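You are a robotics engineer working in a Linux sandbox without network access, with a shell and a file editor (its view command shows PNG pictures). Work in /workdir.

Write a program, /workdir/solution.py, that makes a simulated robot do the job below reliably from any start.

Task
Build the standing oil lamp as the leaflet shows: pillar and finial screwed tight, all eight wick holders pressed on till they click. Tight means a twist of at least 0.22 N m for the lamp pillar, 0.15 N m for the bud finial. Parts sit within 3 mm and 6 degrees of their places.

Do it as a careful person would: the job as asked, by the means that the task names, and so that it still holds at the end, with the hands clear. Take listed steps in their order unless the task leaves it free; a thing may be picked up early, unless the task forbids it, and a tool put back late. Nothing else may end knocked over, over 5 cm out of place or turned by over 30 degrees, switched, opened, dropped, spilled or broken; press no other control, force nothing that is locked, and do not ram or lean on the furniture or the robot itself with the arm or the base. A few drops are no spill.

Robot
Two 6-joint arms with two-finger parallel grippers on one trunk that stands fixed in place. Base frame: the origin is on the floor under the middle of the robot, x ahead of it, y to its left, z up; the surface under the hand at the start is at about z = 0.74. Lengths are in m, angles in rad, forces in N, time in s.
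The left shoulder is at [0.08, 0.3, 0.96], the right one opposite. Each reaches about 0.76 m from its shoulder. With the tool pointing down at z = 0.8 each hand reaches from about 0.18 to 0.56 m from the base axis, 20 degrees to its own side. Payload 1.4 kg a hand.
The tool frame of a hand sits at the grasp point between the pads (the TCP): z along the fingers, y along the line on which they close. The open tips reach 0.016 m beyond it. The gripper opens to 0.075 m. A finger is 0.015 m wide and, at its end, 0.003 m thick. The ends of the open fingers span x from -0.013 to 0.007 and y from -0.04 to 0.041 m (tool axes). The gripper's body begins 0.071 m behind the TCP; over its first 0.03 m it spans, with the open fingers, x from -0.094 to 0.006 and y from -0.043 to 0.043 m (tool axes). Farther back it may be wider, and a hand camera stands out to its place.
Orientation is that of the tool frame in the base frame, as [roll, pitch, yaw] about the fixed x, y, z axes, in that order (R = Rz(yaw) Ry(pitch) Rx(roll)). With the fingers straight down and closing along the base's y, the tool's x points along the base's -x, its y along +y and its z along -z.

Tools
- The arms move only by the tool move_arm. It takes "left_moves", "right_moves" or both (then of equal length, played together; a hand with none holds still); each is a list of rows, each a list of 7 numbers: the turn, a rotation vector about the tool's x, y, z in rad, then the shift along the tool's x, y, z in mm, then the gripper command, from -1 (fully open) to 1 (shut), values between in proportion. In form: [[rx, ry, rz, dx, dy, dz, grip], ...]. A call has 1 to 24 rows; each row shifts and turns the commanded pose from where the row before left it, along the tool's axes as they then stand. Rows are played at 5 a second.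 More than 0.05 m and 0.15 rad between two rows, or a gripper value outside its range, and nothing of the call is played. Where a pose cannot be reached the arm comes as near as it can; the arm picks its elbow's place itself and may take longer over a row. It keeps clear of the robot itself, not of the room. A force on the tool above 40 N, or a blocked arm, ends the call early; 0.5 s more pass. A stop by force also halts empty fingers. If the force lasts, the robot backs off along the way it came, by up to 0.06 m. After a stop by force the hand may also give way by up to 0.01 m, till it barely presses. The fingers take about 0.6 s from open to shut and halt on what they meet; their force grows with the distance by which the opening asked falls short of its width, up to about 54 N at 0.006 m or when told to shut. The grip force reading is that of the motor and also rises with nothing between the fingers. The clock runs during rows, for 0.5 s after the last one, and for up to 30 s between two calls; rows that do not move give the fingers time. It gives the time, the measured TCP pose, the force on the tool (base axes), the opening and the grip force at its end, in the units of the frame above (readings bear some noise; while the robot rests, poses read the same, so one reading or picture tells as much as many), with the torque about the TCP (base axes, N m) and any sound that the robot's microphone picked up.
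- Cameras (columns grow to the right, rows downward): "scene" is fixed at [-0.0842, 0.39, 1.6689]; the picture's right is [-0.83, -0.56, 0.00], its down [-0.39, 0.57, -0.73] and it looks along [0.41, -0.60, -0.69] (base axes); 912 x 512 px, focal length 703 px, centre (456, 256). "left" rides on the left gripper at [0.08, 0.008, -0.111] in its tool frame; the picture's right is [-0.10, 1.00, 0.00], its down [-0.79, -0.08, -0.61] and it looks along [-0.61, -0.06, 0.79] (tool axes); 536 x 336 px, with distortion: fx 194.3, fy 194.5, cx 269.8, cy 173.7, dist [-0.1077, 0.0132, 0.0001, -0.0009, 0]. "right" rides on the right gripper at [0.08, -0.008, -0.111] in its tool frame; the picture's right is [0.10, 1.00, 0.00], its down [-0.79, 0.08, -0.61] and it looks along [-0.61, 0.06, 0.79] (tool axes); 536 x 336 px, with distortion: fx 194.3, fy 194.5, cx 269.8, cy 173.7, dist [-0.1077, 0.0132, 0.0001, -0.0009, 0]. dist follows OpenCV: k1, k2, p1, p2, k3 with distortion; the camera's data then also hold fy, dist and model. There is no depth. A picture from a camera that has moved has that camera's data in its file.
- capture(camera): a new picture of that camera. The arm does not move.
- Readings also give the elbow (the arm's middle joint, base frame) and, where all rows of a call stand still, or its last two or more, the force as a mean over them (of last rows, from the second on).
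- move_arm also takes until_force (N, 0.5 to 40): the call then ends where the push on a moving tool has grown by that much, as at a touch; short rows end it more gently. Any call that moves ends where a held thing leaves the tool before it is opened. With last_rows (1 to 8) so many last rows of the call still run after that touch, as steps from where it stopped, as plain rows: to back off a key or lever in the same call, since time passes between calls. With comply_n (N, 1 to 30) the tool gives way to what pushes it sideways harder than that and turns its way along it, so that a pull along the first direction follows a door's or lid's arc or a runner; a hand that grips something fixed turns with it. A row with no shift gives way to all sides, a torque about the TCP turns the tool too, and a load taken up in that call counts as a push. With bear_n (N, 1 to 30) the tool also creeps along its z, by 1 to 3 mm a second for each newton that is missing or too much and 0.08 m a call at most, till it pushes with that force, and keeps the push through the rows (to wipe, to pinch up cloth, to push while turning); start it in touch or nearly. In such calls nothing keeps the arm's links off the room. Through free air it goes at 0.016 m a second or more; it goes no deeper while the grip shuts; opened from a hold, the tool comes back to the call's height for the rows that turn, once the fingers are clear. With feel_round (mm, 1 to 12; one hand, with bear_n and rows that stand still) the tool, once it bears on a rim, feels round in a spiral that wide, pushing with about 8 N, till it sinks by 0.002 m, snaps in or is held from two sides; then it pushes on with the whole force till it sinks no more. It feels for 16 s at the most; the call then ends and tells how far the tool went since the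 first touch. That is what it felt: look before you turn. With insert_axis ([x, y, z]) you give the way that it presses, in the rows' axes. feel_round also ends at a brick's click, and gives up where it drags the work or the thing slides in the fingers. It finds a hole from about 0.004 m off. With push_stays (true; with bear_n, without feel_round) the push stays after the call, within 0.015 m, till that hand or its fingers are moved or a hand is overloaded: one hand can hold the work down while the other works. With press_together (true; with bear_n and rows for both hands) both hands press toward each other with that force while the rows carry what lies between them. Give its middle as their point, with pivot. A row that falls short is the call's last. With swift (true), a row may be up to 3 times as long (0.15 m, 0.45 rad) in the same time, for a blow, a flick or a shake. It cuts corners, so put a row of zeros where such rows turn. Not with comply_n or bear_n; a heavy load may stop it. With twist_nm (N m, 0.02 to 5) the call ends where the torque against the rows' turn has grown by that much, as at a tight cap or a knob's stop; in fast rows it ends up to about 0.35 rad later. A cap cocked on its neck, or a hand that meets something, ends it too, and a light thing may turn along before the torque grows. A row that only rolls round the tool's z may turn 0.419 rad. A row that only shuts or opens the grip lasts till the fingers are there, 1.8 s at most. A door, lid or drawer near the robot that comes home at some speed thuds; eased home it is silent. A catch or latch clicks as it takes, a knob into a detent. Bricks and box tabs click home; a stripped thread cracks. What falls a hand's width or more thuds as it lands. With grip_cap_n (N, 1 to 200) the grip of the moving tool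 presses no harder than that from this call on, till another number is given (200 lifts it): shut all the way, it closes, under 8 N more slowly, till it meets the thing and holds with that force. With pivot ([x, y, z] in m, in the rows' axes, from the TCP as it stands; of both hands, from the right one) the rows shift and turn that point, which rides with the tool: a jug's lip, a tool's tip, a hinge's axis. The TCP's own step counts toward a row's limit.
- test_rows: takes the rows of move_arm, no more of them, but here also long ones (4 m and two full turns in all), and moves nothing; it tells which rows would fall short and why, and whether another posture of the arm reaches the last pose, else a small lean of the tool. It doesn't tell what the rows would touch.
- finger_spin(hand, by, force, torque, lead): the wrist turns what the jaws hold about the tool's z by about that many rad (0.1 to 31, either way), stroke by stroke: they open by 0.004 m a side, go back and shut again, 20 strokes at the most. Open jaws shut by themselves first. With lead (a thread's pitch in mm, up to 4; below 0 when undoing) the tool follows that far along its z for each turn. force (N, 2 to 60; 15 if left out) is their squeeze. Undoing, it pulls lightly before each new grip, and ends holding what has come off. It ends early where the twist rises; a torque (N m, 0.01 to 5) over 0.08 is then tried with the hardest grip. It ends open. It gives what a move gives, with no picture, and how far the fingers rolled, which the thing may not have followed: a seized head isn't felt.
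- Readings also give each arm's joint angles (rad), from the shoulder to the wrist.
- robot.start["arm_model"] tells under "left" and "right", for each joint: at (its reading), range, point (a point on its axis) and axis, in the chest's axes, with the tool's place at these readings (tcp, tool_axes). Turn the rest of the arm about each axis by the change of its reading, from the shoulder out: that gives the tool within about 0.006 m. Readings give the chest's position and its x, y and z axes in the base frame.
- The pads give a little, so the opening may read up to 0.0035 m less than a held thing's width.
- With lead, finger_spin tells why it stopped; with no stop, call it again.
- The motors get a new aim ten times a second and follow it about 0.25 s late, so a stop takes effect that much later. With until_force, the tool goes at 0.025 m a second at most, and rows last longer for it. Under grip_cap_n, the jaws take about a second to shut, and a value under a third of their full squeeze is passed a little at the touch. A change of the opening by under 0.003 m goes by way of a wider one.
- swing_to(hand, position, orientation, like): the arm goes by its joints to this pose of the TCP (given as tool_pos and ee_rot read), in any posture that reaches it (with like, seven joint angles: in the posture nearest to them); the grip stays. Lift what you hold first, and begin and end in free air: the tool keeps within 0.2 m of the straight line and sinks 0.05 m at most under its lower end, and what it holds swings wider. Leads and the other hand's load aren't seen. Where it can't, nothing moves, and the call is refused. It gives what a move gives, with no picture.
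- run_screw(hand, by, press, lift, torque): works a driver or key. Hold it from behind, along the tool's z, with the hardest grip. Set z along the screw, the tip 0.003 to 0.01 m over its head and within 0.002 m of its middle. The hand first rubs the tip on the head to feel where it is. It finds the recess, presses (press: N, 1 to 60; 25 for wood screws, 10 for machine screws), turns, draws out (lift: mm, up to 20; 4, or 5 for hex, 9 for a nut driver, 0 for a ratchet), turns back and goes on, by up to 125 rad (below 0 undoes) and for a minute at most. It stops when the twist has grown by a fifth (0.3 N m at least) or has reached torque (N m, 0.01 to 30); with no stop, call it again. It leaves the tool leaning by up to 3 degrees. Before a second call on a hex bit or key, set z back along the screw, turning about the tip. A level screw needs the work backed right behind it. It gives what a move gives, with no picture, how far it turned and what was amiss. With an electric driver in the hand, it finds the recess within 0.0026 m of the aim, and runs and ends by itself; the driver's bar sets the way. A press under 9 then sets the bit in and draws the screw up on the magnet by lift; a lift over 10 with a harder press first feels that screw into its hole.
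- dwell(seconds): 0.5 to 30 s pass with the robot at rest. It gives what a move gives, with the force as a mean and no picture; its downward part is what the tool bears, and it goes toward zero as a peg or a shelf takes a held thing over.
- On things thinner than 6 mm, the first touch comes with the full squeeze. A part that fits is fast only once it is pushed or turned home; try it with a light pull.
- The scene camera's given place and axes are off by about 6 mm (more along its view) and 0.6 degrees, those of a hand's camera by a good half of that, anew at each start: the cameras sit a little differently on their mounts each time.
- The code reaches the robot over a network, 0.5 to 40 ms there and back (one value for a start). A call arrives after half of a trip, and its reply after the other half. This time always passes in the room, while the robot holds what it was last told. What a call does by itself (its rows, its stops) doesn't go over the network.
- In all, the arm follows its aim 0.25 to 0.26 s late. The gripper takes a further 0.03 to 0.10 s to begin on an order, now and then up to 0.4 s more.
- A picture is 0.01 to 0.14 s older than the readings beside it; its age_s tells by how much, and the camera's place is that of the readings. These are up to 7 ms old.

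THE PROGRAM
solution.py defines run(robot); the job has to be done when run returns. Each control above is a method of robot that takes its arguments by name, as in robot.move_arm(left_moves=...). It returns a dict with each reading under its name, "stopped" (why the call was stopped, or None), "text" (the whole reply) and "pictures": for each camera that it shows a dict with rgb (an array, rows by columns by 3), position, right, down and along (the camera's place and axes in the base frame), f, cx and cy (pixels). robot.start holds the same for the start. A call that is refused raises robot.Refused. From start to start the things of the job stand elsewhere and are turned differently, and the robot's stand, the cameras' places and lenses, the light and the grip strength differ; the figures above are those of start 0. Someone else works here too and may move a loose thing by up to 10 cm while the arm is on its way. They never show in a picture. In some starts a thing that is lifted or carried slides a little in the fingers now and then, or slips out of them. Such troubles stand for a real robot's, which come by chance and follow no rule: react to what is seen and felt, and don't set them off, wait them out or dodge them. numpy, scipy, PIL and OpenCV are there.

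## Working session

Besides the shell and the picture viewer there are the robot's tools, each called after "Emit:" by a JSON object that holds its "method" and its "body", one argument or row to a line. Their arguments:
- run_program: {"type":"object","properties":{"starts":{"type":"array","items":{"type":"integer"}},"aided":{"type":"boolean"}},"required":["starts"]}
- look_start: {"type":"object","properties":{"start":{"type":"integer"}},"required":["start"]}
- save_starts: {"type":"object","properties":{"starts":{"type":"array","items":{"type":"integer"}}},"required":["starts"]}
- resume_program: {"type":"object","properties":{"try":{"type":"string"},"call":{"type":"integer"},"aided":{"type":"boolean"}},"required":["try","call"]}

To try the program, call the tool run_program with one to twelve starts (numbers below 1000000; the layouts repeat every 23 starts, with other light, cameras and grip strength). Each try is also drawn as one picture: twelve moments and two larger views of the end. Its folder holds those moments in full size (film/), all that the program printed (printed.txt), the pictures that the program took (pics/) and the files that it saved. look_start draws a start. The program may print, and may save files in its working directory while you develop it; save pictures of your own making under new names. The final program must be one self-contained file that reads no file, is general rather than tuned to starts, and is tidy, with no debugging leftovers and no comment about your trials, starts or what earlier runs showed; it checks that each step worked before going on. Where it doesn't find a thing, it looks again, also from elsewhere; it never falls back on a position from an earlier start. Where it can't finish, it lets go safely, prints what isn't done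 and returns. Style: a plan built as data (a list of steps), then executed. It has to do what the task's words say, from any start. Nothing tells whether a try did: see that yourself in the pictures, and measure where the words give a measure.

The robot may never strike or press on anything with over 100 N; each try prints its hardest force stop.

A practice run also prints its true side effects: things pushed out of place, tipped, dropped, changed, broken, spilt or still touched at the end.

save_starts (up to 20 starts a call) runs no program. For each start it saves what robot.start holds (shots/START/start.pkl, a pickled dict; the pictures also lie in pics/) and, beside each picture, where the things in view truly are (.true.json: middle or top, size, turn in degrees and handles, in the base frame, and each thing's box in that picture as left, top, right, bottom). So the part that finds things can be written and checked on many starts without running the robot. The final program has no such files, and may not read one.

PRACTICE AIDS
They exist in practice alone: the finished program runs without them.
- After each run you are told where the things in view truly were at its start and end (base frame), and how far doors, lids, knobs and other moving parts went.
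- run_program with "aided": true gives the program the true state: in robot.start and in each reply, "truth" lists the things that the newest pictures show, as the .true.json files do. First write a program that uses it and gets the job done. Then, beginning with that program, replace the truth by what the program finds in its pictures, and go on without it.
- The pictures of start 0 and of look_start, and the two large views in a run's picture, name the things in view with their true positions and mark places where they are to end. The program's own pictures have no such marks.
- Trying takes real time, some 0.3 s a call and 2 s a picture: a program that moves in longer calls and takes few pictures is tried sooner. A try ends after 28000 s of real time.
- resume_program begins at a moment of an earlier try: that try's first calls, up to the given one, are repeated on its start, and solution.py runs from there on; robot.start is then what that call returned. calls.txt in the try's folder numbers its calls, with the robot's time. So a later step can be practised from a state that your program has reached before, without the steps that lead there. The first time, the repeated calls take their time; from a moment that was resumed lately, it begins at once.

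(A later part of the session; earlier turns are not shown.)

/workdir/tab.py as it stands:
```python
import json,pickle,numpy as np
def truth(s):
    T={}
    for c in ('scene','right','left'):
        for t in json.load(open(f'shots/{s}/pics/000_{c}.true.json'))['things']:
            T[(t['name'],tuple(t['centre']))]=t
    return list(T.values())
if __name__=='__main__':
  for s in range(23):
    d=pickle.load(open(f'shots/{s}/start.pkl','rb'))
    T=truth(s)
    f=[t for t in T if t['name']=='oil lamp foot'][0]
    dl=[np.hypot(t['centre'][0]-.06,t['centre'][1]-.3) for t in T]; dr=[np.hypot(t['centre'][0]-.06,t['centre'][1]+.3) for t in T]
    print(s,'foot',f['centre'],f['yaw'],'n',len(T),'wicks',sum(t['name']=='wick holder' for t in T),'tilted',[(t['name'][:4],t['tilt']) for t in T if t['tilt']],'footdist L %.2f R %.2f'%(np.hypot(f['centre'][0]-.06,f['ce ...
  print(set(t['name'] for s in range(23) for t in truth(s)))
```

```bash
cd /workdir; cat > lay.py <<'E'
import cv2,numpy as np
from tab import truth
ims=[]
for s in range(24):
    im=np.full((330,300,3),255,np.uint8)
    if s<23:
        P=lambda x,y:(int(170-y*200),int(260-x*280*200/280))
        P=lambda x,y:(int(130-y*200),int(230-x*240*200/240))
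        for y in (.3,-.3):
            cv2.circle(im,P(.06,y),5,(0,0,0),-1)
            cv2.circle(im,P(.06,y),int(.55*200),(200,200,200),1)
        for t in truth(s):
            c={'wick':(0,0,255) if not t['tilt'] else (255,0,255),'oil ':(0,0,0),'five':(255,0,0),'thre':(0,160,0),'drip':(0,160,255)}.get(t['name'][:4],(120,60,0))
            cv2.circle(im,P(*t['centre'][:2]),max(2,int(t['size'][0]*100)),c,1)
        cv2.putText(im,str(s),(5,20),0,.6,(0,0,0),1)
    ims.append(im[40:260])
cv2.imwrite('view/lay.png',np.vstack([np.hstack(ims[i:i+5]+[ims[-1]]*(5-len(ims[i:i+5]))) for i in range(0,24,5)]))
E
python3 lay.py
```

```text
(no output)
```

View /workdir/view/lay.png

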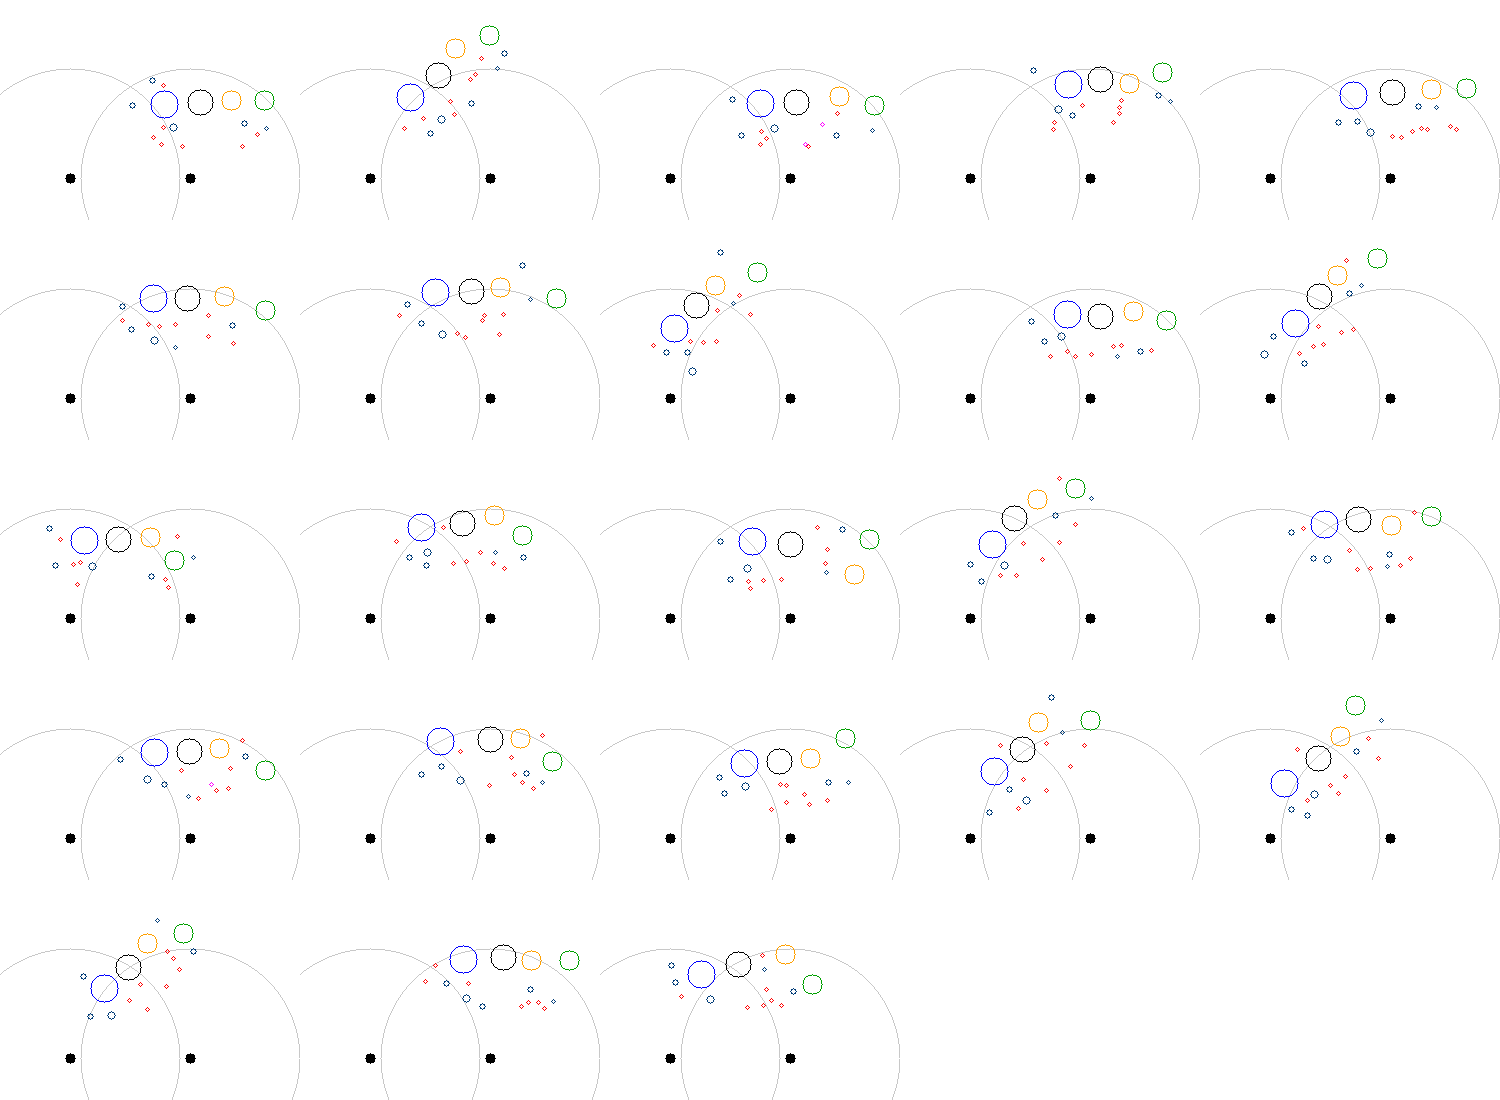

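```bash
cd /workdir; cat > solution.py <<'E'
import numpy as np, pickle, time, os, sys
from scipy.spatial.transform import Rotation as Ro
def pose(r,h): return np.array(r[h+'_tool_pos']), Ro.from_euler('xyz',r[h+'_ee_rot']).as_matrix()
def rows_to(p,R,p1,R1,g,step=0.04,astep=0.14):
    rv=Ro.from_matrix(R.T@R1).as_rotvec()
    n=int(max(1,np.ceil(np.linalg.norm(p1-p)/step),np.ceil(np.linalg.norm(rv)/astep)))
    rows=[];Rc=R
    for i in range(n):
        rows.append(list(rv/n)+list(Rc.T@(p1-p)/n*1000)+[g]); Rc=Rc@Ro.from_rotvec(rv/n).as_matrix()
    return [[float(x) for x in r] for r in rows]
def run(robot):
    print(os.getcwd(), sys.version, os.cpu_count())
    print([a for a in dir(robot) if not a.startswith('_')])
    r=robot.start
    print(r.keys()); print(r.get('truth'))
    p,R=pose(r,'right')
    D=np.diag([-1.,1,-1])
    t=time.time()
    r=robot.move_arm(right_moves=[[0,0,0,0,0,0,-1]]); print(time.time()-t); print(r['text']); print(r.keys(), r['pictures'].keys())
    log=[]
    for tgt in [(0.40,-0.35,0.93),(0.40,-0.5,0.82),(0.40,-0.17,0.82),(0.30,-0.21,0.80)]:
        p1=np.array(tgt)
        up=np.array([p[0],p[1],0.95]); 
        rows=rows_to(p,R,up,D,-1)+rows_to(up,D,np.array([p1[0],p1[1],0.95]),D,-1)+rows_to(np.array([p1[0],p1[1],0.95]),D,p1,D,-1)
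        t=time.time()
        r=robot.move_arm(right_moves=rows); print(len(rows),time.time()-t,tgt, r['right_tool_pos'],r['right_ee_rot'],r['right_wrist_force'],r['time_s'])
        for k in range(2):
            r=robot.move_arm(right_moves=[[0,0,0,0,0,0,-1]]*2); print('   ',r['right_tool_pos'],r['right_ee_rot'],r['right_wrist_force'],r['time_s'])
        p,R=p1,D
        t=time.time()
        c=robot.capture(camera='right'); print(time.time()-t, c.keys()); 
        log.append((r,c))
    print(c['text']); print(c.get('truth'))
    print(robot.test_rows(right_moves=[[0,0,0,-300,0,0,-1]])['text'])
    pickle.dump(log,open('log.pkl','wb'))
E
```

```text
(no output)
```

Emit:
{"method": "run_program", "body": {
  "starts": [0],
  "aided": true
}}

```text
start 0: the program ran to its end; ended at 20 s after 18 calls; force stops 0; side effects: none; picture: runs/004_start0/film.png
truly, at the start (base frame, m): oil lamp foot middle [0.44, -0.35, 0.797], turned -81.0 degrees; drip plate middle [0.45, -0.505, 0.752], turned -90.0 degrees; pot-shaped knop middle [0.313, -0.215, 0.755], turned 178.0 degrees; ribbed ring middle [0.422, -0.014, 0.749], turned -72.0 degrees; five-beaked oil dish middle [0.428, -0.17, 0.752], turned -90.0 degrees; lamp baluster middle [0.548, -0.113, 0.756], turned -40.0 degrees; three-beaked oil dish middle [0.45, -0.67, 0.751], turned 86.0 degrees; lamp pillar middle [0.331, -0.573, 0.804], turned -10.0 degrees; bud finial middle [0.31, -0.681, 0.764], turned 163.0 degrees; wick holder middle [0.219, -0.263, 0.755], turned -85.0 degrees; wick holder middle [0.218, -0.563, 0.755], turned 172.0 degrees; wick holder middle [0.228, -0.158, 0.755], turned 114.0 degrees; wick holder middle [0.278, -0.638, 0.755], turned 111.0 degrees;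 wick holder middle [0.523, -0.165, 0.755], turned -111.0 degrees; wick holder middle [0.264, -0.117, 0.755], turned -75.0 degrees; wick holder middle [0.311, -0.167, 0.755], turned -170.0 degrees
truly, at the end (base frame, m): oil lamp foot middle [0.44, -0.35, 0.797], turned -81.0 degrees; drip plate middle [0.45, -0.505, 0.752], turned -90.0 degrees; pot-shaped knop middle [0.313, -0.215, 0.755], turned 178.0 degrees; ribbed ring middle [0.422, -0.014, 0.749], turned -72.0 degrees; five-beaked oil dish middle [0.428, -0.17, 0.752], turned -90.0 degrees; lamp baluster middle [0.548, -0.113, 0.756], turned -40.0 degrees; three-beaked oil dish middle [0.45, -0.67, 0.751], turned 86.0 degrees; lamp pillar middle [0.331, -0.573, 0.804], turned -10.0 degrees; bud finial middle [0.31, -0.681, 0.764], turned 163.0 degrees; wick holder middle [0.219, -0.263, 0.755], turned -85.0 degrees; wick holder middle [0.218, -0.563, 0.755], turned 172.0 degrees; wick holder middle [0.228, -0.158, 0.755], turned 114.0 degrees; wick holder middle [0.278, -0.638, 0.755], turned 111.0 degrees; wick holder middle [0.523, -0.165, 0.755], turned -111.0 degrees; wick holder middle [0.264, -0.117, 0.755], turned -75.0 degrees; wick holder middle [0.311, -0.167, 0.755], turned -170.0 degrees
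.13, 0.13, 0.114], 'yaw': -81.0, 'tilt': 0, 'foot_top_z': [0.74, 0.854]}, {'name': 'drip plate', 'centre': [0.45, -0.505, 0.752], 'size': [0.106, 0.106, 0.024], 'yaw': -90.0, 'tilt': 0, 'foot_top_z': [0.74, 0.764]}, {'name': 'pot-shaped knop', 'centre': [0.313, -0.215, 0.755], 'size': [0.043, 0.043, 0.03], 'yaw': 178.0, 'tilt': 0, 'foot_top_z': [0.74, 0.77]}, {'name': 'ribbed ring', 'centre': [0.422, -0.014, 0.749], 'size': [0.035, 0.035, 0.018], 'yaw': -72.0, 'tilt': 0, 'foot_top_z': [0.74, 0.758]}, {'name': 'five-beaked oil dish', 'centre': [0.428, -0.17, 0.752], 'size': [0.145, 0.139, 0.024], 'yaw': -90.0, 'tilt': 0, 'foot_top_z': [0.74, 0.764]}, {'name': 'lamp baluster', 'centre': [0.548, -0.113, 0.756], 'size': [0.032, 0.032, 0.032], 'yaw': -40.0, 'tilt': 0, 'foot_top_z': [0.74, 0.772]}, {'name': 'three-beaked oil dish', 'centre': [0.45, -0.67, 0.751], 'size': [0.101, 0.103, 0.022], 'yaw': 86.0, 'tilt': 0, 'foot_top_z': [0.74, 0.762]}, {'name': 'lamp pillar', 'centre': [0.331, -0.573, 0.804], 'size': [0.034, 0.034, 0.128], 'yaw': -10.0, 'tilt': 0, 'foot_top_z': [0.74, 0.868]}, {'name': 'bud finial', 'centre': [0.31, -0.681, 0.764], 'size': [0.027, 0.027, 0.048], 'yaw': 163.0, 'tilt': 0, 'foot_top_z': [0.74, 0.788]}, {'name': 'wick holder', 'centre': [0.219, -0.263, 0.755], 'size': [0.014, 0.014, 0.031], 'yaw': -85.0, 'tilt': 0, 'foot_top_z': [0.74, 0.771]}, {'name': 'wick holder', 'centre': [0.218, -0.563, 0.755], 'size': [0.014, 0.014, 0.031], 'yaw': 172.0, 'tilt': 0, 'foot_top_z': [0.74, 0.771]}, {'name': 'wick holder', 'centre': [0.228, -0.158, 0.755], 'size': [0.014, 0.014, 0.031], 'yaw': 114.0, 'tilt': 0, 'foot_top_z': [0.74, 0.771]}, {'name': 'wick holder', 'centre': [0.278, -0.638, 0.755], 'size': [0.014, 0.014, 0.031], 'yaw': 111.0, 'tilt': 0, 'foot_top_z':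 [0.74, 0.771]}, {'name': 'wick holder', 'centre': [0.523, -0.165, 0.755], 'size': [0.014, 0.014, 0.031], 'yaw': -111.0, 'tilt': 0, 'foot_top_z': [0.74, 0.771]}, {'name': 'wick holder', 'centre': [0.264, -0.117, 0.755], 'size': [0.014, 0.014, 0.031], 'yaw': -75.0, 'tilt': 0, 'foot_top_z': [0.74, 0.771]}, {'name': 'wick holder', 'centre': [0.311, -0.167, 0.755], 'size': [0.014, 0.014, 0.031], 'yaw': -170.0, 'tilt': 0, 'foot_top_z': [0.74, 0.771]}]
right hand would fall short: row 1 (row 1: the arm can't take that pose from this posture; short by 0.065 m and 0.0 rad; no clear posture reaches the last pose from here; it does with the tool turned by [0.367, -0.367, 0.0] rad about the base axes)
```

```bash
cd /workdir/runs/004_start0; ls -R . | head -60; cut -c1-600 printed.txt; head -5 calls.txt | cut -c1-200
```

```text
.:
calls.txt
film
film.png
log.pkl
pics
printed.txt
solution.py

./film:
00_0s.png
01_0s.png
02_7s.png
03_7s.png
04_7s.png
05_13s.png
06_13s.png
07_18s.png
08_18s.png
09_18s.png
10_20s.png
11_20s.png

./pics:
000_left.json
000_left.png
000_right.json
000_right.png
000_scene.json
000_scene.png
005_right.json
005_right.png
010_right.json
010_right.png
015_right.json
015_right.png
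020_right.json
020_right.png
/workdir/runs/004_start0 3.13.15 (main, Aug  5 2026, 12:25:43) [GCC 15.3.0] 2
['Refused', 'start']
dict_keys(['stopped', 'text', 'time_s', 'left_tool_pos', 'left_ee_rot', 'left_wrist_force', 'left_wrist_torque', 'left_finger_gap', 'left_grip_force', 'left_joint angles', 'left_elbow', 'right_tool_pos', 'right_ee_rot', 'right_wrist_force', 'right_wrist_torque', 'right_finger_gap', 'right_grip_force', 'right_joint angles', 'right_elbow', 'chest position', 'chest axes', 'truth', 'pictures', 'arm_model'])
[{'name': 'oil lamp foot', 'centre': [0.44, -0.35, 0.797], 'size': [0.13, 0.13, 0.114], 'yaw': -81.0, 'tilt': 0, 'foot_top_z': [0.74, 0.854]}, {'name': 'drip plate', 'centre': [0.45, -0.505, 0.752], 'size': [0.106, 0.106, 0.024], 'yaw': -90.0, 'tilt': 0, 'foot_top_z': [0.74, 0.764]}, {'name': 'pot-shaped knop', 'centre': [0.313, -0.215, 0.755], 'size': [0.043, 0.043, 0.03], 'yaw': 178.0, 'tilt': 0, 'foot_top_z': [0.74, 0.77]}, {'name': 'ribbed ring', 'centre': [0.422, -0.014, 0.749], 'size': [0.035, 0.035, 0.018], 'yaw': -72.0, 'tilt': 0, 'foot_top_z': [0.74, 0.758]}, {'name': 'five-beaked oil
0.40117311477661133
time_s: 0.8
left_tool_pos: [0.3088, 0.3018, 1.0067]
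left_ee_rot: [3.135, 0.007, 3.133]
left_wrist_force: [0.6, 0.4, 0.0]
left_mean force: [-0.34, 0.03, 0.23]
left_wrist_torque: [0.0, -0.01, -0.01]
left_finger_gap: 0.0749
left_grip_force: 0.0
left_joint angles: [0.0, 0.077, 0.0, 1.639, 1.421, 1.578, -0.009]
left_elbow: [0.1021, 0.2994, 1.2202]
right_tool_pos: [0.2506, -0.3517, 1.0085]
right_ee_rot: [3.136, 0.007, -3.133]
right_wrist_force: [0.0, 0.2, 0.4]
right_mean force: [0.45, 0.07, -0.06]
right_wrist_torque: [0.01, 0.01, -0.03]
right_finger_gap: 0.0749
right_grip_force: 0.0
right_joint angles: [-0.22, -0.12, 0.0, 1.824, 1.433, 1.564, -0.229]
right_elbow: [0.047, -0.2989, 1.2208]
right joints allow a turn about the tool's z of: [2.443, -1.92]
chest position: [-0.0002, 0.0001, 0.9601]
chest axes: [[1.0, 0.0, 0.0], [0.0, 1.0, 0.0], [0.0, 0.0, 1.0]]
dict_keys(['stopped', 'text', 'time_s', 'left_tool_pos', 'left_ee_rot', 'left_wrist_force', 'left_mean force', 'left_wrist_torque', 'left_finger_gap', 'left_grip_force', 'left_joint angles', 'left_elbow', 'right_tool_pos', 'right_ee_rot', 'right_wrist_force', 'right_mean force', 'right_wrist_torque', 'right_finger_gap', 'right_grip_force', 'right_joint angles', 'right_elbow', "right joints allow a turn about the tool's z of", 'chest position', 'chest axes', 'truth', 'pictures']) dict_keys([])
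7 0.9995841979980469 (0.4, -0.35, 0.93) [0.3989, -0.3487, 0.934] [3.135, -0.002, -3.133] [-1.0, -0.3, 0.6] 2.7
    [0.4005, -0.3489, 0.9334] [3.135, 0.003, -3.133] [-0.3, -0.2, 0.4] 3.7
    [0.4005, -0.3489, 0.9333] [3.135, 0.003, -3.133] [0.6, -0.1, 0.8] 4.6
0.6074008941650391 dict_keys(['stopped', 'text', 'taken', 'truth', 'pictures'])
9 1.2052545547485352 (0.4, -0.5, 0.82) [0.3967, -0.4982, 0.8249] [3.129, -0.019, 3.135] [0.4, 0.5, 0.3] 7.0
    [0.401, -0.5002, 0.8233] [3.14, -0.002, 3.134] [-0.4, 0.5, 1.6] 7.9
    [0.4009, -0.5001, 0.8232] [3.14, -0.002, 3.134] [1.0, 0.0, 1.0] 8.9
0.5645761489868164 dict_keys(['stopped', 'text', 'taken', 'truth', 'pictures'])
17 2.237670421600342 (0.4, -0.17, 0.82) [0.3947, -0.1706, 0.8242] [-3.141, -0.026, -3.131] [0.7, -0.3, 1.0] 12.9
    [0.3991, -0.1695, 0.822] [3.135, -0.007, -3.133] [0.0, -0.8, 1.2] 13.8
    [0.3991, -0.1695, 0.822] [3.136, -0.007, -3.133] [1.4, 1.0, -0.2] 14.7
0.5325863361358643 dict_keys(['stopped', 'text', 'taken', 'truth', 'pictures'])
11 1.2718920707702637 (0.3, -0.21, 0.8) [0.2946, -0.2102, 0.8036] [-3.138, -0.033, 3.136] [-0.1, -0.1, 0.1] 17.5
    [0.3011, -0.2082, 0.802] [3.136, -0.007, 3.137] [-0.1, -0.3, 0.4] 18.5
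    [0.3011, -0.2082, 0.802] [3.136, -0.007, 3.137] [-0.4, 0.5, 0.7] 19.4
0.41981029510498047 dict_keys(['stopped', 'text', 'taken', 'truth', 'pictures'])
taken
[{'name': 'oil lamp foot', 'centre': [0.44, -0.35, 0.797], 'size': [0.13, 0.13, 0.114], 'yaw': -81.0, 'tilt': 0, 'foot_top_z': [0.74, 0.854]}, {'name': 'drip plate', 'centre': [0.45, -0.505, 0.752], 'size': [0.106, 0.106, 0.024], 'yaw': -90.0, 'tilt': 0, 'foot_top_z': [0.74, 0.764]}, {'name': 'pot-shaped knop', 'centre': [0.313, -0.215, 0.755], 'size': [0.043, 0.043, 0.03], 'yaw': 178.0, 'tilt': 0, 'foot_top_z': [0.74, 0.77]}, {'name': 'ribbed ring', 'centre': [0.422, -0.014, 0.749], 'size': [0.035, 0.035, 0.018], 'yaw': -72.0, 'tilt': 0, 'foot_top_z': [0.74, 0.758]}, {'name': 'five-beaked oil
right hand would fall short: row 1 (row 1: the arm can't take that pose from this posture; short by 0.065 m and 0.0 rad; no clear posture reaches the last pose from here; it does with the tool turned by [0.367, -0.367, 0.0] rad about the base axes)
1 0.8 s move_arm
2 2.7 s move_arm
3 3.7 s move_arm
4 4.6 s move_arm
5 4.6 s capture
```

```bash
cd /workdir; python3 -c "
import cv2,numpy as np
ims=[cv2.resize(cv2.imread(f'runs/004_start0/pics/{k:03d}_right.png'),None,fx=1.7,fy=1.7,interpolation=cv2.INTER_CUBIC) for k in (5,10,15,20)]
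cv2.imwrite('view/a.png',np.vstack([np.hstack(ims[:2]),np.hstack(ims[2:])]))"
```

```text
(no output)
```

View /workdir/view/a.png

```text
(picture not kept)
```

View /workdir/runs/004_start0/film.png

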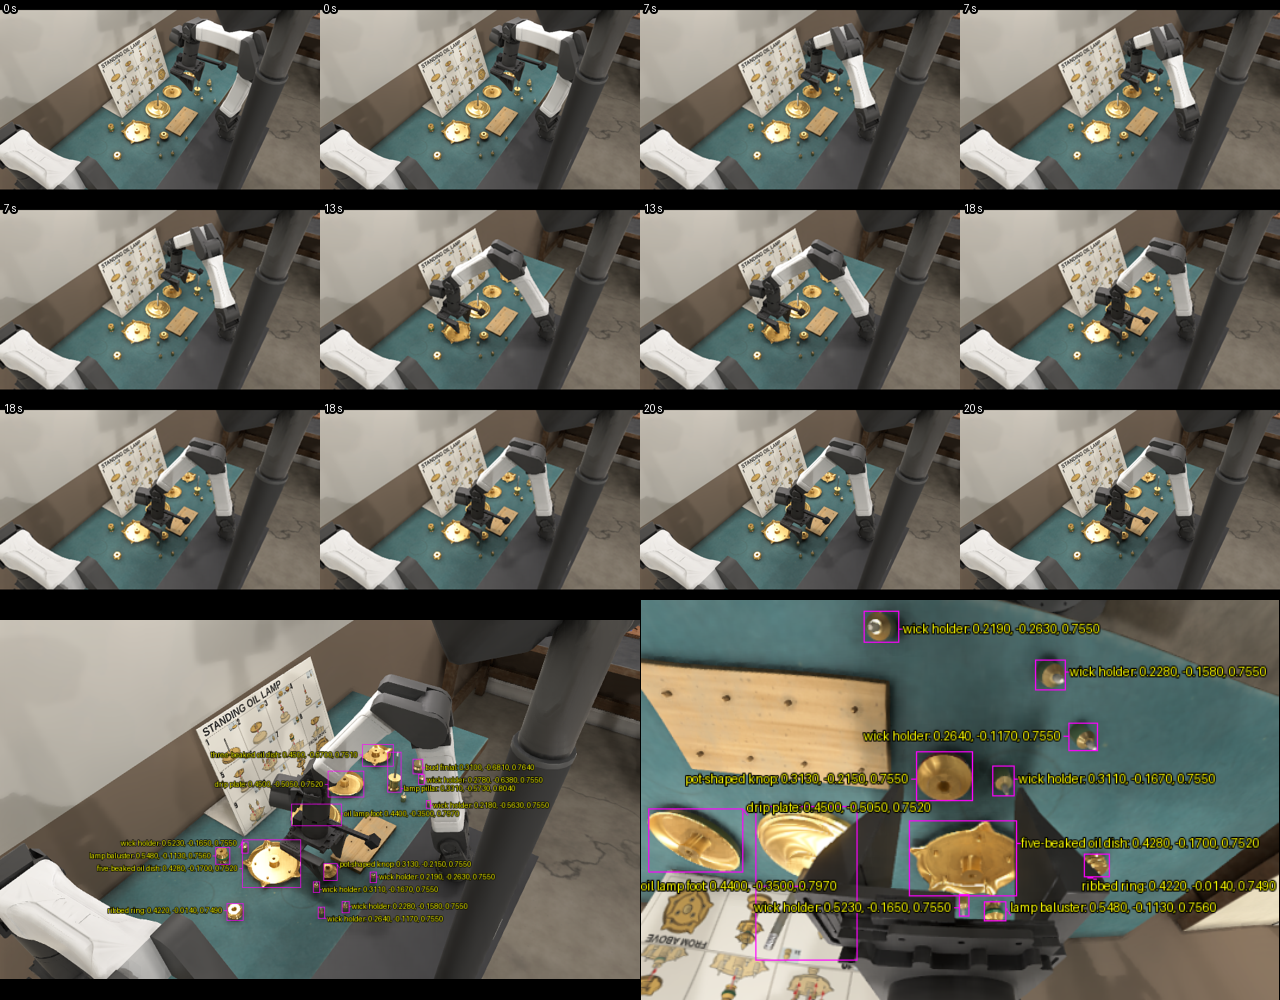

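```bash
cd /workdir; mkdir -p dev; mv tab.py lay.py dev/; cat > dev/kin.py <<'E'
import numpy as np
from scipy.spatial.transform import Rotation as Ro
JI=[0,1,3,4,5,6]
def rot(v): return Ro.from_rotvec(v).as_matrix()
def rv(R): return Ro.from_matrix(R).as_rotvec()
def T(R,p):
    M=np.eye(4); M[:3,:3]=R; M[:3,3]=p; return M
def reading(r,h): return T(Ro.from_euler('xyz',r[h+'_ee_rot']).as_matrix(),r[h+'_tool_pos'])
def joints(r,h): return np.array(r[h+'_joint angles'])[JI]
DOWN=np.diag([-1.,1,-1])
class Kin:
    def __init__(s,start,h):
        m=start['arm_model'][h]; c=np.array(start['chest position']); s.h=h
        s.at=np.array(m['at'])[JI]; s.rng=np.array(m['range'])[JI]
        s.pt=np.array(m['point'])[JI]+c; s.ax=np.array(m['axis'])[JI]; s.ax/=np.linalg.norm(s.ax,axis=1)[:,None]
        R=np.array(m['tool_axes']).T; u,_,v=np.linalg.svd(R)
        s.T0=T(u@v,np.array(m['tcp'])+c); s.base=s.pt[0].copy(); s.sz=s.pt[1][2]; s.sg=1 if h=='right' else -1
    def chain(s,q):
        M=np.eye(4); P=[];A=[]
        for j in range(6):
            P.append(M[:3,:3]@s.pt[j]+M[:3,3]); A.append(M[:3,:3]@s.ax[j])
            R=rot(s.ax[j]*(q[j]-s.at[j])); M=M@T(R,s.pt[j]-R@s.pt[j])
        return M@s.T0,np.array(P),np.array(A)
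    def fk(s,q): return s.chain(q)[0]
    def ik(s,M):
        R=M[:3,:3]; W=M[:3,3]-R@np.array([.044,0,.1663])-s.base; W[2]+=s.base[2]-s.sz
        az=np.arctan2(W[1],W[0]); L=rot([0,0,-az])@R
        z=L[:,2]; a5=np.arcsin(np.clip(z[1],-1,1)); ph=np.arctan2(z[0],z[2])%(2*np.pi)
        y0=np.array([0,1,0])-z[1]*z; y0/=np.linalg.norm(y0); x0=np.cross(y0,z)
        a6=np.arctan2(L[:,0]@y0,L[:,0]@x0)
        u=np.hypot(W[0],W[1])-.02-.074*np.sin(ph); v=W[2]-.074*np.cos(ph)
        d=np.hypot(u,v); c=(d*d-.264**2-.2522**2)/(2*.264*.2522)
        if abs(c)>1: return None
        e=np.arccos(c); q2=np.arctan2(u,v)-np.arctan2(.2522*np.sin(e),.264+.2522*np.cos(e)); q3=e+.2402
        return np.array([s.sg*az,q2,q3,ph-q2-q3,np.pi/2-s.sg*a5,s.sg*a6])
    def margin(s,M):
        q=s.ik(M)
        if q is None: return -1
        return min((q-s.rng[:,0]).min(),(s.rng[:,1]-q).min(),q[2]-.24-.1)
def rows_to(A,B,g,step=0.04,astep=0.14):
    p,R,p1,R1=A[:3,3],A[:3,:3],B[:3,3],B[:3,:3]
    w=rv(R.T@R1)
    n=int(max(1,np.ceil(np.linalg.norm(p1-p)/step),np.ceil(np.linalg.norm(w)/astep)))
    rows=[];Rc=R
    for i in range(n):
        rows.append(list(w/n)+list(Rc.T@(p1-p)/n*1000)+[g]); Rc=Rc@rot(w/n)
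    return [[float(x) for x in r] for r in rows]
def toolR(yaw,tilt=0,side=0): return rot([0,0,yaw])@rot([0,-tilt,0])@rot([side,0,0])@DOWN
E
cat > dev/t1.py <<'E'
import pickle,numpy as np
from kin import *
from tab import truth
np.set_printoptions(precision=4,suppress=True,linewidth=160)
d=pickle.load(open('shots/0/start.pkl','rb')); log=pickle.load(open('runs/004_start0/log.pkl','rb'))
K={h:Kin(d,h) for h in('left','right')}
for r,c in log:
    M=reading(r,'right'); q=joints(r,'right'); F=K['right'].fk(q)
    print(F[:3,3]-M[:3,3],rv(F[:3,:3]@M[:3,:3].T),K['right'].ik(M)-q)
    p=c['pictures']['right']; C=T(np.array([p['right'],p['down'],p['along']]).T,p['position']); X=np.linalg.inv(M)@C; print('   cam',X[:3,3],rv(X[:3,:3]))
rng=np.random.default_rng(0)
for h in K:
    q=K[h].at+rng.normal(size=6)*.3; print(K[h].ik(K[h].fk(q))-q)
k=K['right']
for z in (.75,.8,.85,.9,.95,1.0,1.03):
    print(z,[ (yaw,[round(float(f([r for r in np.arange(.05,.8,.005) if k.margin(T(toolR(np.radians(yaw)),[.06+r,-.3,z]))>0.03] or [0])),3) for f in (min,max)]) for yaw in (0,45,90,110)])
for s in range(23):
    o=[]
    for t in truth(s):
        dl,dr=[np.hypot(t['centre'][0]-.06,t['centre'][1]-y) for y in(.3,-.3)]
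        if min(dl,dr)>.52: o.append('%s %.2f%s'%(t['name'].replace('lamp ','').replace('oil ','')[:5],min(dl,dr),'L' if dl<dr else 'R'))
    print(s,', '.join(o))
E
PYTHONPATH=dev python3 dev/t1.py
```

```text
[-0.     -0.0001  0.0002] [-0.0003 -0.0015  0.0003] [ 0.0003  0.0016 -0.0015  0.0014 -0.0001  0.0007]
   cam [ 0.0794 -0.0076 -0.1106] [-0.5355 -0.4847  1.4159]
[-0.0001  0.0003 -0.0001] [0.0016 0.0002 0.0025] [-0.0003 -0.0001 -0.0002 -0.0006  0.0013  0.0023]
   cam [ 0.0793 -0.0078 -0.1104] [-0.5362 -0.4834  1.415 ]
[0.0001 0.0005 0.0004] [ 0.0017 -0.001  -0.0007] [-0.0003  0.0012 -0.0001  0.0004  0.0013 -0.0009]
   cam [ 0.0794 -0.0075 -0.1105] [-0.5355 -0.4838  1.4155]
[-0.0003 -0.0004 -0.0002] [-0.0008  0.0003 -0.0025] [ 0.0012  0.0005 -0.0023  0.0013 -0.0007 -0.0012]
   cam [ 0.0795 -0.0077 -0.1103] [-0.5354 -0.4848  1.4169]
[ 0.0001  0.0001  0.     -0.0001 -0.      0.0001]
[ 0.     -0.0001 -0.0001  0.0001  0.      0.0001]
0.75 [(0, [0.065, 0.49]), (45, [0.075, 0.5]), (90, [0.1, 0.53]), (110, [0.115, 0.545])]
0.8 [(0, [0.05, 0.48]), (45, [0.05, 0.495]), (90, [0.05, 0.525]), (110, [0.07, 0.54])]
0.85 [(0, [0.05, 0.47]), (45, [0.05, 0.485]), (90, [0.05, 0.515]), (110, [0.05, 0.53])]
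0.9 [(0, [0.05, 0.45]), (45, [0.05, 0.46]), (90, [0.05, 0.49]), (110, [0.05, 0.505])]
0.95 [(0, [0.05, 0.41]), (45, [0.05, 0.42]), (90, [0.07, 0.45]), (110, [0.085, 0.465])]
1.0 [(0, [0.11, 0.34]), (45, [0.12, 0.35]), (90, [0.145, 0.38]), (110, [0.16, 0.395])]
1.03 [(0, [0.0, 0.0]), (45, [0.0, 0.0]), (90, [0.0, 0.0]), (110, [0.0, 0.0])]
0 balus 0.52R, three 0.54R
1 foot 0.58R, drip  0.67R, three 0.71R, pilla 0.62R, bud f 0.55R, wick  0.60R, wick  0.52R
2 three 0.56R
3 ribbe 0.61R, three 0.64R, pilla 0.54R, bud f 0.56R
4 three 0.59R
5 drip  0.54R, five- 0.53R, balus 0.53L, three 0.58R
6 foot 0.54R, drip  0.55R, five- 0.60R, three 0.60R, pilla 0.68R, bud f 0.53R
7 drip  0.60L, three 0.65R, pilla 0.77L, bud f 0.55R, wick  0.57R
8 three 0.54R
9 foot 0.56L, drip  0.67R, three 0.70R, pilla 0.56R, bud f 0.58R, wick  0.72R
10 
11 five- 0.52L
12 three 0.56R
13 foot 0.55L, drip  0.65R, three 0.65R, pilla 0.54R, bud f 0.60R, wick  0.72R
14 five- 0.54L, three 0.55R, wick  0.54R
15 wick  0.55R
16 five- 0.54R, wick  0.58R
17 three 0.57R
18 drip  0.63R, three 0.59R, pilla 0.73R, bud f 0.55R, wick  0.52R
19 drip  0.56R, three 0.68R, bud f 0.59R
20 foot 0.54L, drip  0.61R, three 0.62R, pilla 0.53R, bud f 0.71R, wick  0.54R
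21 drip  0.53R, three 0.63R, wick  0.54R
22 foot 0.53R, wick  0.53R
```

```bash
cd /workdir; cat > dev/rb.py <<'E'
import numpy as np,pickle
from kin import *
class Arm:
    def __init__(s,robot,h):
        s.r=robot; s.h=h; s.k=Kin(robot.start,h); s.cmd=reading(robot.start,h); s.g=-1; s.last=robot.start; s.log=[]
    def go(s,*Ms,rest=3,step=.04,**kw):
        rows=[]
        for M in Ms:
            rows+=rows_to(s.cmd,M,s.g,step); s.cmd=M.copy()
        rows+=[[0,0,0,0,0,0,s.g]]*rest
        while rows:
            s.last=s.r.move_arm(**{s.h+'_moves':rows[:24]},**kw); rows=rows[24:]
            if s.last['stopped']: print('stopped',s.last['stopped']); break
        return s.last
    def grip(s,g,**kw):
        s.g=g; return s.go(rest=4,**kw)
    def snap(s,tag=None,cam=None):
        c=s.r.capture(camera=cam or s.h); p=c['pictures'][cam or s.h]
        s.log.append(dict(tag=tag,r={k:v for k,v in s.last.items() if k not in('pictures','text','truth','arm_model')},pic=p,truth=c.get('truth'),cmd=s.cmd.copy(),h=s.h)); return c
E
cat > solution.py <<'E'
import sys; sys.path.insert(0,'/workdir/dev')
from rb import *
def run(robot):
    A=Arm(robot,'right'); rng=np.random.default_rng(1)
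    f=[t for t in robot.start['truth'] if t['name']=='oil lamp foot'][0]['centre']
    A.snap()
    n=0
    while n<60:
        p=np.array([rng.uniform(.22,f[0]+.03),f[1]+rng.uniform(-.3,.3),rng.uniform(.9,1.0)])
        az=np.arctan2(p[1]+.3,p[0]-.06)
        M=T(toolR(az+rng.uniform(-1.5,1.5),rng.uniform(-.3,.45),rng.uniform(-.4,.4)),p)
        if A.k.margin(M)<.1: continue
        rows=rows_to(A.cmd,M,-1); C=A.cmd.copy(); ok=len(rows)<17
        for r in rows:
            C=C@T(rot(r[:3]),np.array(r[3:6])/1000); ok&=A.k.margin(C)>.05
        if not ok: continue
        A.go(M); A.snap(); n+=1
        if n%12==0:
            for d in ([0,.03,0],[0,-.03,0]):
                N=M.copy(); N[:3,3]+=d; A.go(N,M); A.snap('back')
    pickle.dump((robot.start,A.log),open('log.pkl','wb'))
E
```

```text
(no output)
```

Emit:
{"method": "run_program", "body": {
  "starts": [0,8],
  "aided": true
}}

```text
start 0: the program ran to its end; ended at 205 s after 141 calls; force stops 0; side effects: none; picture: runs/005_start0/film.png
truly, at the start (base frame, m): oil lamp foot middle [0.44, -0.35, 0.797], turned -81.0 degrees; drip plate middle [0.45, -0.505, 0.752], turned -90.0 degrees; pot-shaped knop middle [0.313, -0.215, 0.755], turned 178.0 degrees; ribbed ring middle [0.422, -0.014, 0.749], turned -72.0 degrees; five-beaked oil dish middle [0.428, -0.17, 0.752], turned -90.0 degrees; lamp baluster middle [0.548, -0.113, 0.756], turned -40.0 degrees; three-beaked oil dish middle [0.45, -0.67, 0.751], turned 86.0 degrees; lamp pillar middle [0.331, -0.573, 0.804], turned -10.0 degrees; bud finial middle [0.31, -0.681, 0.764], turned 163.0 degrees; wick holder middle [0.219, -0.263, 0.755], turned -85.0 degrees; wick holder middle [0.218, -0.563, 0.755], turned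 172.0 degrees; wick holder middle [0.228, -0.158, 0.755], turned 114.0 degrees; wick holder middle [0.278, -0.638, 0.755], turned 111.0 degrees; wick holder middle [0.523, -0.165, 0.755], turned -111.0 degrees; wick holder middle [0.264, -0.117, 0.755], turned -75.0 degrees; wick holder middle [0.311, -0.167, 0.755], turned -170.0 degrees
truly, at the end (base frame, m): oil lamp foot middle [0.44, -0.35, 0.797], turned -81.0 degrees; drip plate middle [0.45, -0.505, 0.752], turned -90.0 degrees; pot-shaped knop middle [0.313, -0.215, 0.755], turned 178.0 degrees; ribbed ring middle [0.422, -0.014, 0.749], turned -72.0 degrees; five-beaked oil dish middle [0.428, -0.17, 0.752], turned -90.0 degrees; lamp baluster middle [0.548, -0.113, 0.756], turned -40.0 degrees; three-beaked oil dish middle [0.45, -0.67, 0.751], turned 86.0 degrees; lamp pillar middle [0.331, -0.573, 0.804], turned -10.0 degrees; wick holder middle [0.219, -0.263, 0.755], turned -85.0 degrees; wick holder middle [0.228, -0.158, 0.755], turned 114.0 degrees; wick holder middle [0.523, -0.165, 0.755], turned -111.0 degrees; wick holder middle [0.264, -0.117, 0.755], turned -75.0 degrees; wick holder middle [0.311, -0.167, 0.755], turned -170.0 degrees; wick holder middle [0.285, -0.542, 0.755], turned -62.0 degrees; leaflet middle [0.619, -0.409, 0.883], turned -92.0 degrees; wick holder board middle [0.293, -0.35, 0.748], turned -90.0 degrees

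start 8: the program ran to its end; ended at 204 s after 141 calls; force stops 0; side effects: none; picture: runs/005_start8/film.png
truly, at the start (base frame, m): oil lamp foot middle [0.469, -0.353, 0.797], turned -90.0 degrees; drip plate middle [0.494, -0.519, 0.752], turned 51.0 degrees; pot-shaped knop middle [0.367, -0.156, 0.755], turned -92.0 degrees; ribbed ring middle [0.343, -0.073, 0.749], turned -45.0 degrees; five-beaked oil dish middle [0.48, -0.186, 0.752], turned -85.0 degrees; lamp baluster middle [0.443, -0.009, 0.756], turned 128.0 degrees; three-beaked oil dish middle [0.448, -0.682, 0.751], turned 20.0 degrees; lamp pillar middle [0.291, -0.553, 0.804], turned -128.0 degrees; bud finial middle [0.267, -0.439, 0.764], turned -113.0 degrees; wick holder middle [0.298, -0.606, 0.755], turned -15.0 degrees; wick holder middle [0.266, -0.226, 0.755], turned -96.0 degrees; wick holder middle [0.318, -0.416, 0.768], turned -39.0 degrees; wick holder middle [0.324, -0.459, 0.755], turned -134.0 degrees; wick holder middle [0.292, -0.188, 0.755], turned 129.0 degrees; wick holder middle [0.269, -0.1, 0.755], turned -65.0 degrees; wick holder middle [0.277, -0.308, 0.755], turned 101.0 degrees
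truly, at the end (base frame, m): oil lamp foot middle [0.469, -0.353, 0.797], turned -90.0 degrees; drip plate middle [0.494, -0.519, 0.752], turned 51.0 degrees; pot-shaped knop middle [0.367, -0.156, 0.755], turned -92.0 degrees; ribbed ring middle [0.343, -0.073, 0.749], turned -45.0 degrees; five-beaked oil dish middle [0.48, -0.186, 0.752], turned -85.0 degrees; lamp baluster middle [0.443, -0.009, 0.756], turned 128.0 degrees; three-beaked oil dish middle [0.448, -0.682, 0.751], turned 20.0 degrees; lamp pillar middle [0.291, -0.553, 0.804], turned -128.0 degrees; bud finial middle [0.267, -0.439, 0.764], turned -113.0 degrees; wick holder middle [0.298, -0.606, 0.755], turned -15.0 degrees; wick holder middle [0.266, -0.226, 0.755], turned -96.0 degrees; wick holder middle [0.318, -0.416, 0.768], turned -39.0 degrees; wick holder middle [0.324, -0.459, 0.755], turned -134.0 degrees; wick holder middle [0.292, -0.188, 0.755], turned 129.0 degrees; wick holder middle [0.269, -0.1, 0.755], turned -65.0 degrees; wick holder middle [0.277, -0.308, 0.755], turned 101.0 degrees
```

```bash
cd /workdir; ls runs; ls -la runs/*/log.pkl; ps aux | head -20
```

```text
002_start1
004_start0
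005_start0
005_start8
-rw-r--r-- 1 agent agent  2189738 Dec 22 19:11 runs/004_start0/log.pkl
-rw-r--r-- 1 agent agent 41141121 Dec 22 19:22 runs/005_start0/log.pkl
-rw-r--r-- 1 agent agent 41141112 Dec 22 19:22 runs/005_start8/log.pkl
USER       PID %CPU %MEM    VSZ   RSS TTY      STAT START   TIME COMMAND
root         1  0.3  0.3  67292 14688 ?        S<Ll 19:04   0:03 /process_api --firecracker-init --addr 0.0.0.0:2024 --max-ws-buffer-size 32768 --block-local-connections --log-vsock-port 5002 --control-vsock-port 5001 --listen-vsock-port 2024 --tcp-readiness-only --auth-required
root         2  0.0  0.0      0     0 ?        S    19:04   0:00 [kthreadd]
root         3  0.0  0.0      0     0 ?        S    19:04   0:00 [pool_workqueue_release]
root         4  0.0  0.0      0     0 ?        I<   19:04   0:00 [kworker/R-rcu_gp]
root         5  0.0  0.0      0     0 ?        I<   19:04   0:00 [kworker/R-sync_wq]
root         6  0.0  0.0      0     0 ?        I<   19:04   0:00 [kworker/R-kvfree_rcu_reclaim]
root         7  0.0  0.0      0     0 ?        I<   19:04   0:00 [kworker/R-slub_flushwq]
root         8  0.0  0.0      0     0 ?        I<   19:04   0:00 [kworker/R-netns]
root        10  0.0  0.0      0     0 ?        I<   19:04   0:00 [kworker/0:0H-kblockd]
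root        11  0.0  0.0      0     0 ?        I    19:04   0:00 [kworker/0:1-mm_percpu_wq]
root        12  0.0  0.0      0     0 ?        I    19:04   0:00 [kworker/u8:0-ext4-rsv-conversion]
root        13  0.0  0.0      0     0 ?        I<   19:04   0:00 [kworker/R-mm_percpu_wq]
root        14  0.0  0.0      0     0 ?        S    19:04   0:00 [ksoftirqd/0]
root        15  0.0  0.0      0     0 ?        I    19:04   0:00 [rcu_preempt]
root        16  0.0  0.0      0     0 ?        S    19:04   0:00 [rcu_exp_par_gp_kthread_worker/0]
root        17  0.0  0.0      0     0 ?        S    19:04   0:00 [rcu_exp_gp_kthread_worker]
root        18  0.0  0.0      0     0 ?        S    19:04   0:00 [migration/0]
root        19  0.0  0.0      0     0 ?        I<   19:04   0:00 [kworker/R-vmap_drain]
root        20  0.0  0.0      0     0 ?        I<   19:04   0:00 [kworker/R-vmap_drain_helpers]
```

```bash
cd /workdir; cat > dev/sfm.py <<'E'
import sys,pickle,cv2,numpy as np
from kin import *
from scipy.optimize import least_squares
import scipy.sparse as sp
np.set_printoptions(precision=4,suppress=True,linewidth=160)
def camT(p):
    R=np.array([p['right'],p['down'],p['along']]).T; u,_,v=np.linalg.svd(R); return T(u@v,p['position'])
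def Kd(p): return np.array([[p['f'],0,p['cx']],[0,p.get('fy',p['f']),p['cy']],[0,0,1.]]),np.array(p.get('dist',np.zeros(5)),float)
def norm(p,uv):
    K,d=Kd(p); return cv2.undistortPointsIter(np.asarray(uv,float).reshape(-1,1,2),K,d,None,None,(3,30,1e-6)).reshape(-1,2)
if __name__=='__main__':
  run=sys.argv[1]
  st,log=pickle.load(open(run+'/log.pkl','rb'))
  ims=np.array([l['pic']['rgb'] for l in log]); sd=ims.astype(np.float32).mean(3)
  mask=cv2.erode((np.percentile(sd,90,axis=0)>95).astype(np.uint8),np.ones((13,13)))
  cv2.imwrite('view/mask.png',mask*255)
  sift=cv2.SIFT_create(contrastThreshold=0.008,enable_precise_upscale=True); F=[]
  for l in log:
    g=cv2.cvtColor(l['pic']['rgb'],cv2.COLOR_RGB2GRAY); k,d=sift.detectAndCompute(g,mask)
    uv=np.array([a.pt for a in k]); sz=np.array([a.size for a in k]); d=np.sqrt(d/d.sum(1,keepdims=True)); ok=sz<9
    F.append((norm(l['pic'],uv[ok]),d[ok],uv[ok]))
  print('feat',np.median([len(f[0]) for f in F]))
  C=[camT(l['pic']) for l in log]; n=len(log); pairs={}
  for i in range(n):
    for j in range(i):
        S=F[i][1]@F[j][1].T; b=S.argmax(1); s2=np.partition(S,-2,axis=1)[:,-2]; s1=S.max(1)
        ok=(S.argmax(0)[b]==np.arange(len(b)))&(np.sqrt(np.maximum(2-2*s1,0))<.75*np.sqrt(2-2*s2)); a=np.nonzero(ok)[0]; b=b[ok]
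        if len(a)<12: continue
        E,m=cv2.findEssentialMat(F[i][0][a],F[j][0][b],np.eye(3),cv2.RANSAC,.999,.7/194)
        if m is None or m.sum()<12: continue
        m=m.ravel()>0; pairs[i,j]=(a[m],b[m])
  par={}
  def fd(x):
    while par.setdefault(x,x)!=x: par[x]=par[par[x]]; x=par[x]
    return x
  for (i,j),(a,b) in pairs.items():
    for x,y in zip(a,b): par[fd((i,x))]=fd((j,y))
  tr={}
  for x in list(par): tr.setdefault(fd(x),[]).append(x)
  obs=[];X=[]
  for t in tr.values():
    cnt=np.bincount([i for i,_ in t]); t=[(i,k) for i,k in t if cnt[i]==1]
    if len(t)<4: continue
    o=np.array([C[i][:3,3] for i,_ in t]); d=np.array([C[i][:3,:3]@np.r_[F[i][0][k],1] for i,k in t]); d/=np.linalg.norm(d,axis=1)[:,None]
    P=np.eye(3)-d[:,:,None]*d[:,None]; x=np.linalg.solve(P.sum(0),np.einsum('nij,nj->i',P,o))
    if np.linalg.eigvalsh(P.mean(0))[0]<.01 or (np.einsum('ni,ni->n',x-o,d)<.1).any() or np.linalg.norm(x-o[0])>.9: continue
    for i,k in t: obs.append((i,len(X),*F[i][0][k]))
    X.append(x)
  obs=np.array(obs); X=np.array(X); print(len(X),len(obs))
  ci=obs[:,0].astype(int); pi=obs[:,1].astype(int); C0=np.array(C); C=C0.copy()
  for it in range(40):
    R=C[ci,:3,:3]; d=X[pi]-C[ci,:3,3]; xc=np.einsum('nji,nj->ni',R,d); r=(xc[:,:2]/xc[:,2:]-obs[:,2:])*194
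    J=np.zeros((len(r),2,3)); J[:,0,0]=J[:,1,1]=194/xc[:,2]; J[:,:,2]=-194*xc[:,:2]/xc[:,2:]**2
    Jx=J@R.transpose(0,2,1); Jr=np.cross(Jx,d[:,None,:]); e=np.linalg.norm(r,axis=1); c=max(.3,8*.7**it); w=np.sqrt(1/(1+(e/c)**2))
    V=np.concatenate([-Jx,Jr,Jx],2)*w[:,None,None]
    cols=np.concatenate([ci[:,None]*6+np.arange(6),n*6+pi[:,None]*3+np.arange(3)],1)
    A=sp.csr_matrix((V.ravel(),(np.repeat(np.arange(2*len(r)),9),np.repeat(cols,2,0).ravel())),shape=(2*len(r),n*6+len(X)*3))
    pr=np.r_[np.tile([300,300,300,3,3,3],n),np.ones(len(X)*3)*10]
    dv=np.r_[np.concatenate([np.r_[C[i,:3,3]-C0[i,:3,3],rv(C[i,:3,:3]@C0[i,:3,:3].T)] for i in range(n)]),np.zeros(len(X)*3)]
    dx=sp.linalg.spsolve((A.T@A+sp.diags(pr*1.)).tocsc(),-(A.T@(r*w[:,None]).ravel())-pr*dv)
    for i in range(n): C[i,:3,3]+=dx[6*i:6*i+3]; C[i,:3,:3]=rot(dx[6*i+3:6*i+6])@C[i,:3,:3]
    X+=dx[6*n:].reshape(-1,3)
  print('median err',np.median(e),'inl',(e<.7).mean(),np.bincount(ci[e<.7],minlength=n))
  pickle.dump((C,X,np.bincount(ci[e<.7],minlength=n),obs,e),open(run+'/sfm.pkl','wb'))
E
export PYTHONPATH=dev; time python3 dev/sfm.py runs/005_start0;  python3 dev/sfm.py runs/005_start8
```

```text
Traceback (most recent call last):
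  File "/workdir/dev/sfm.py", line 1, in <module>
    import sys,pickle,cv2,numpy as np
ModuleNotFoundError: No module named 'cv2'

real	0m0.053s
user	0m0.032s
sys	0m0.016s
Traceback (most recent call last):
  File "/workdir/dev/sfm.py", line 1, in <module>
    import sys,pickle,cv2,numpy as np
ModuleNotFoundError: No module named 'cv2'
```

```bash
cd /workdir; echo $PYTHONPATH; time python3 dev/sfm.py runs/005_start0;  python3 dev/sfm.py runs/005_start8
```

```text
feat 1014.0
1579 17497
median err 0.3302070073246552 inl 0.6974909984568783 [130  15 210 294 126 231 236  98 226 105 265 193 262 258 263 174 102 108 131 154 215 137 155 226 218 255 139 144 133  23 189 223  25  93 170 237 110 179  93
  28 185 210 194 160 131 274 124  96 258 125 113 165 210 206 322 326 295 116 199  40  83  22 150 186 268 225  96 265 199 197 191]
feat 930.0
1354 12714
median err 0.32888900645698604 inl 0.6914425043259399 [100  36 144 214 127 197 158  68 147  89 189 140 175 166 150 116  94 111 121 120 164 119 120 169 174  78  36  41  46 148 144  31  94 102 159  84 146  73  41
 104 179 153 168 120 190  91  78 151  74  87 118 159 174 243 100 104 104 143  46  45  30 105 110 175 172  69 227 102 174 169 196]
real	2m17.447s
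user	3m15.379s
sys	0m2.911s
```

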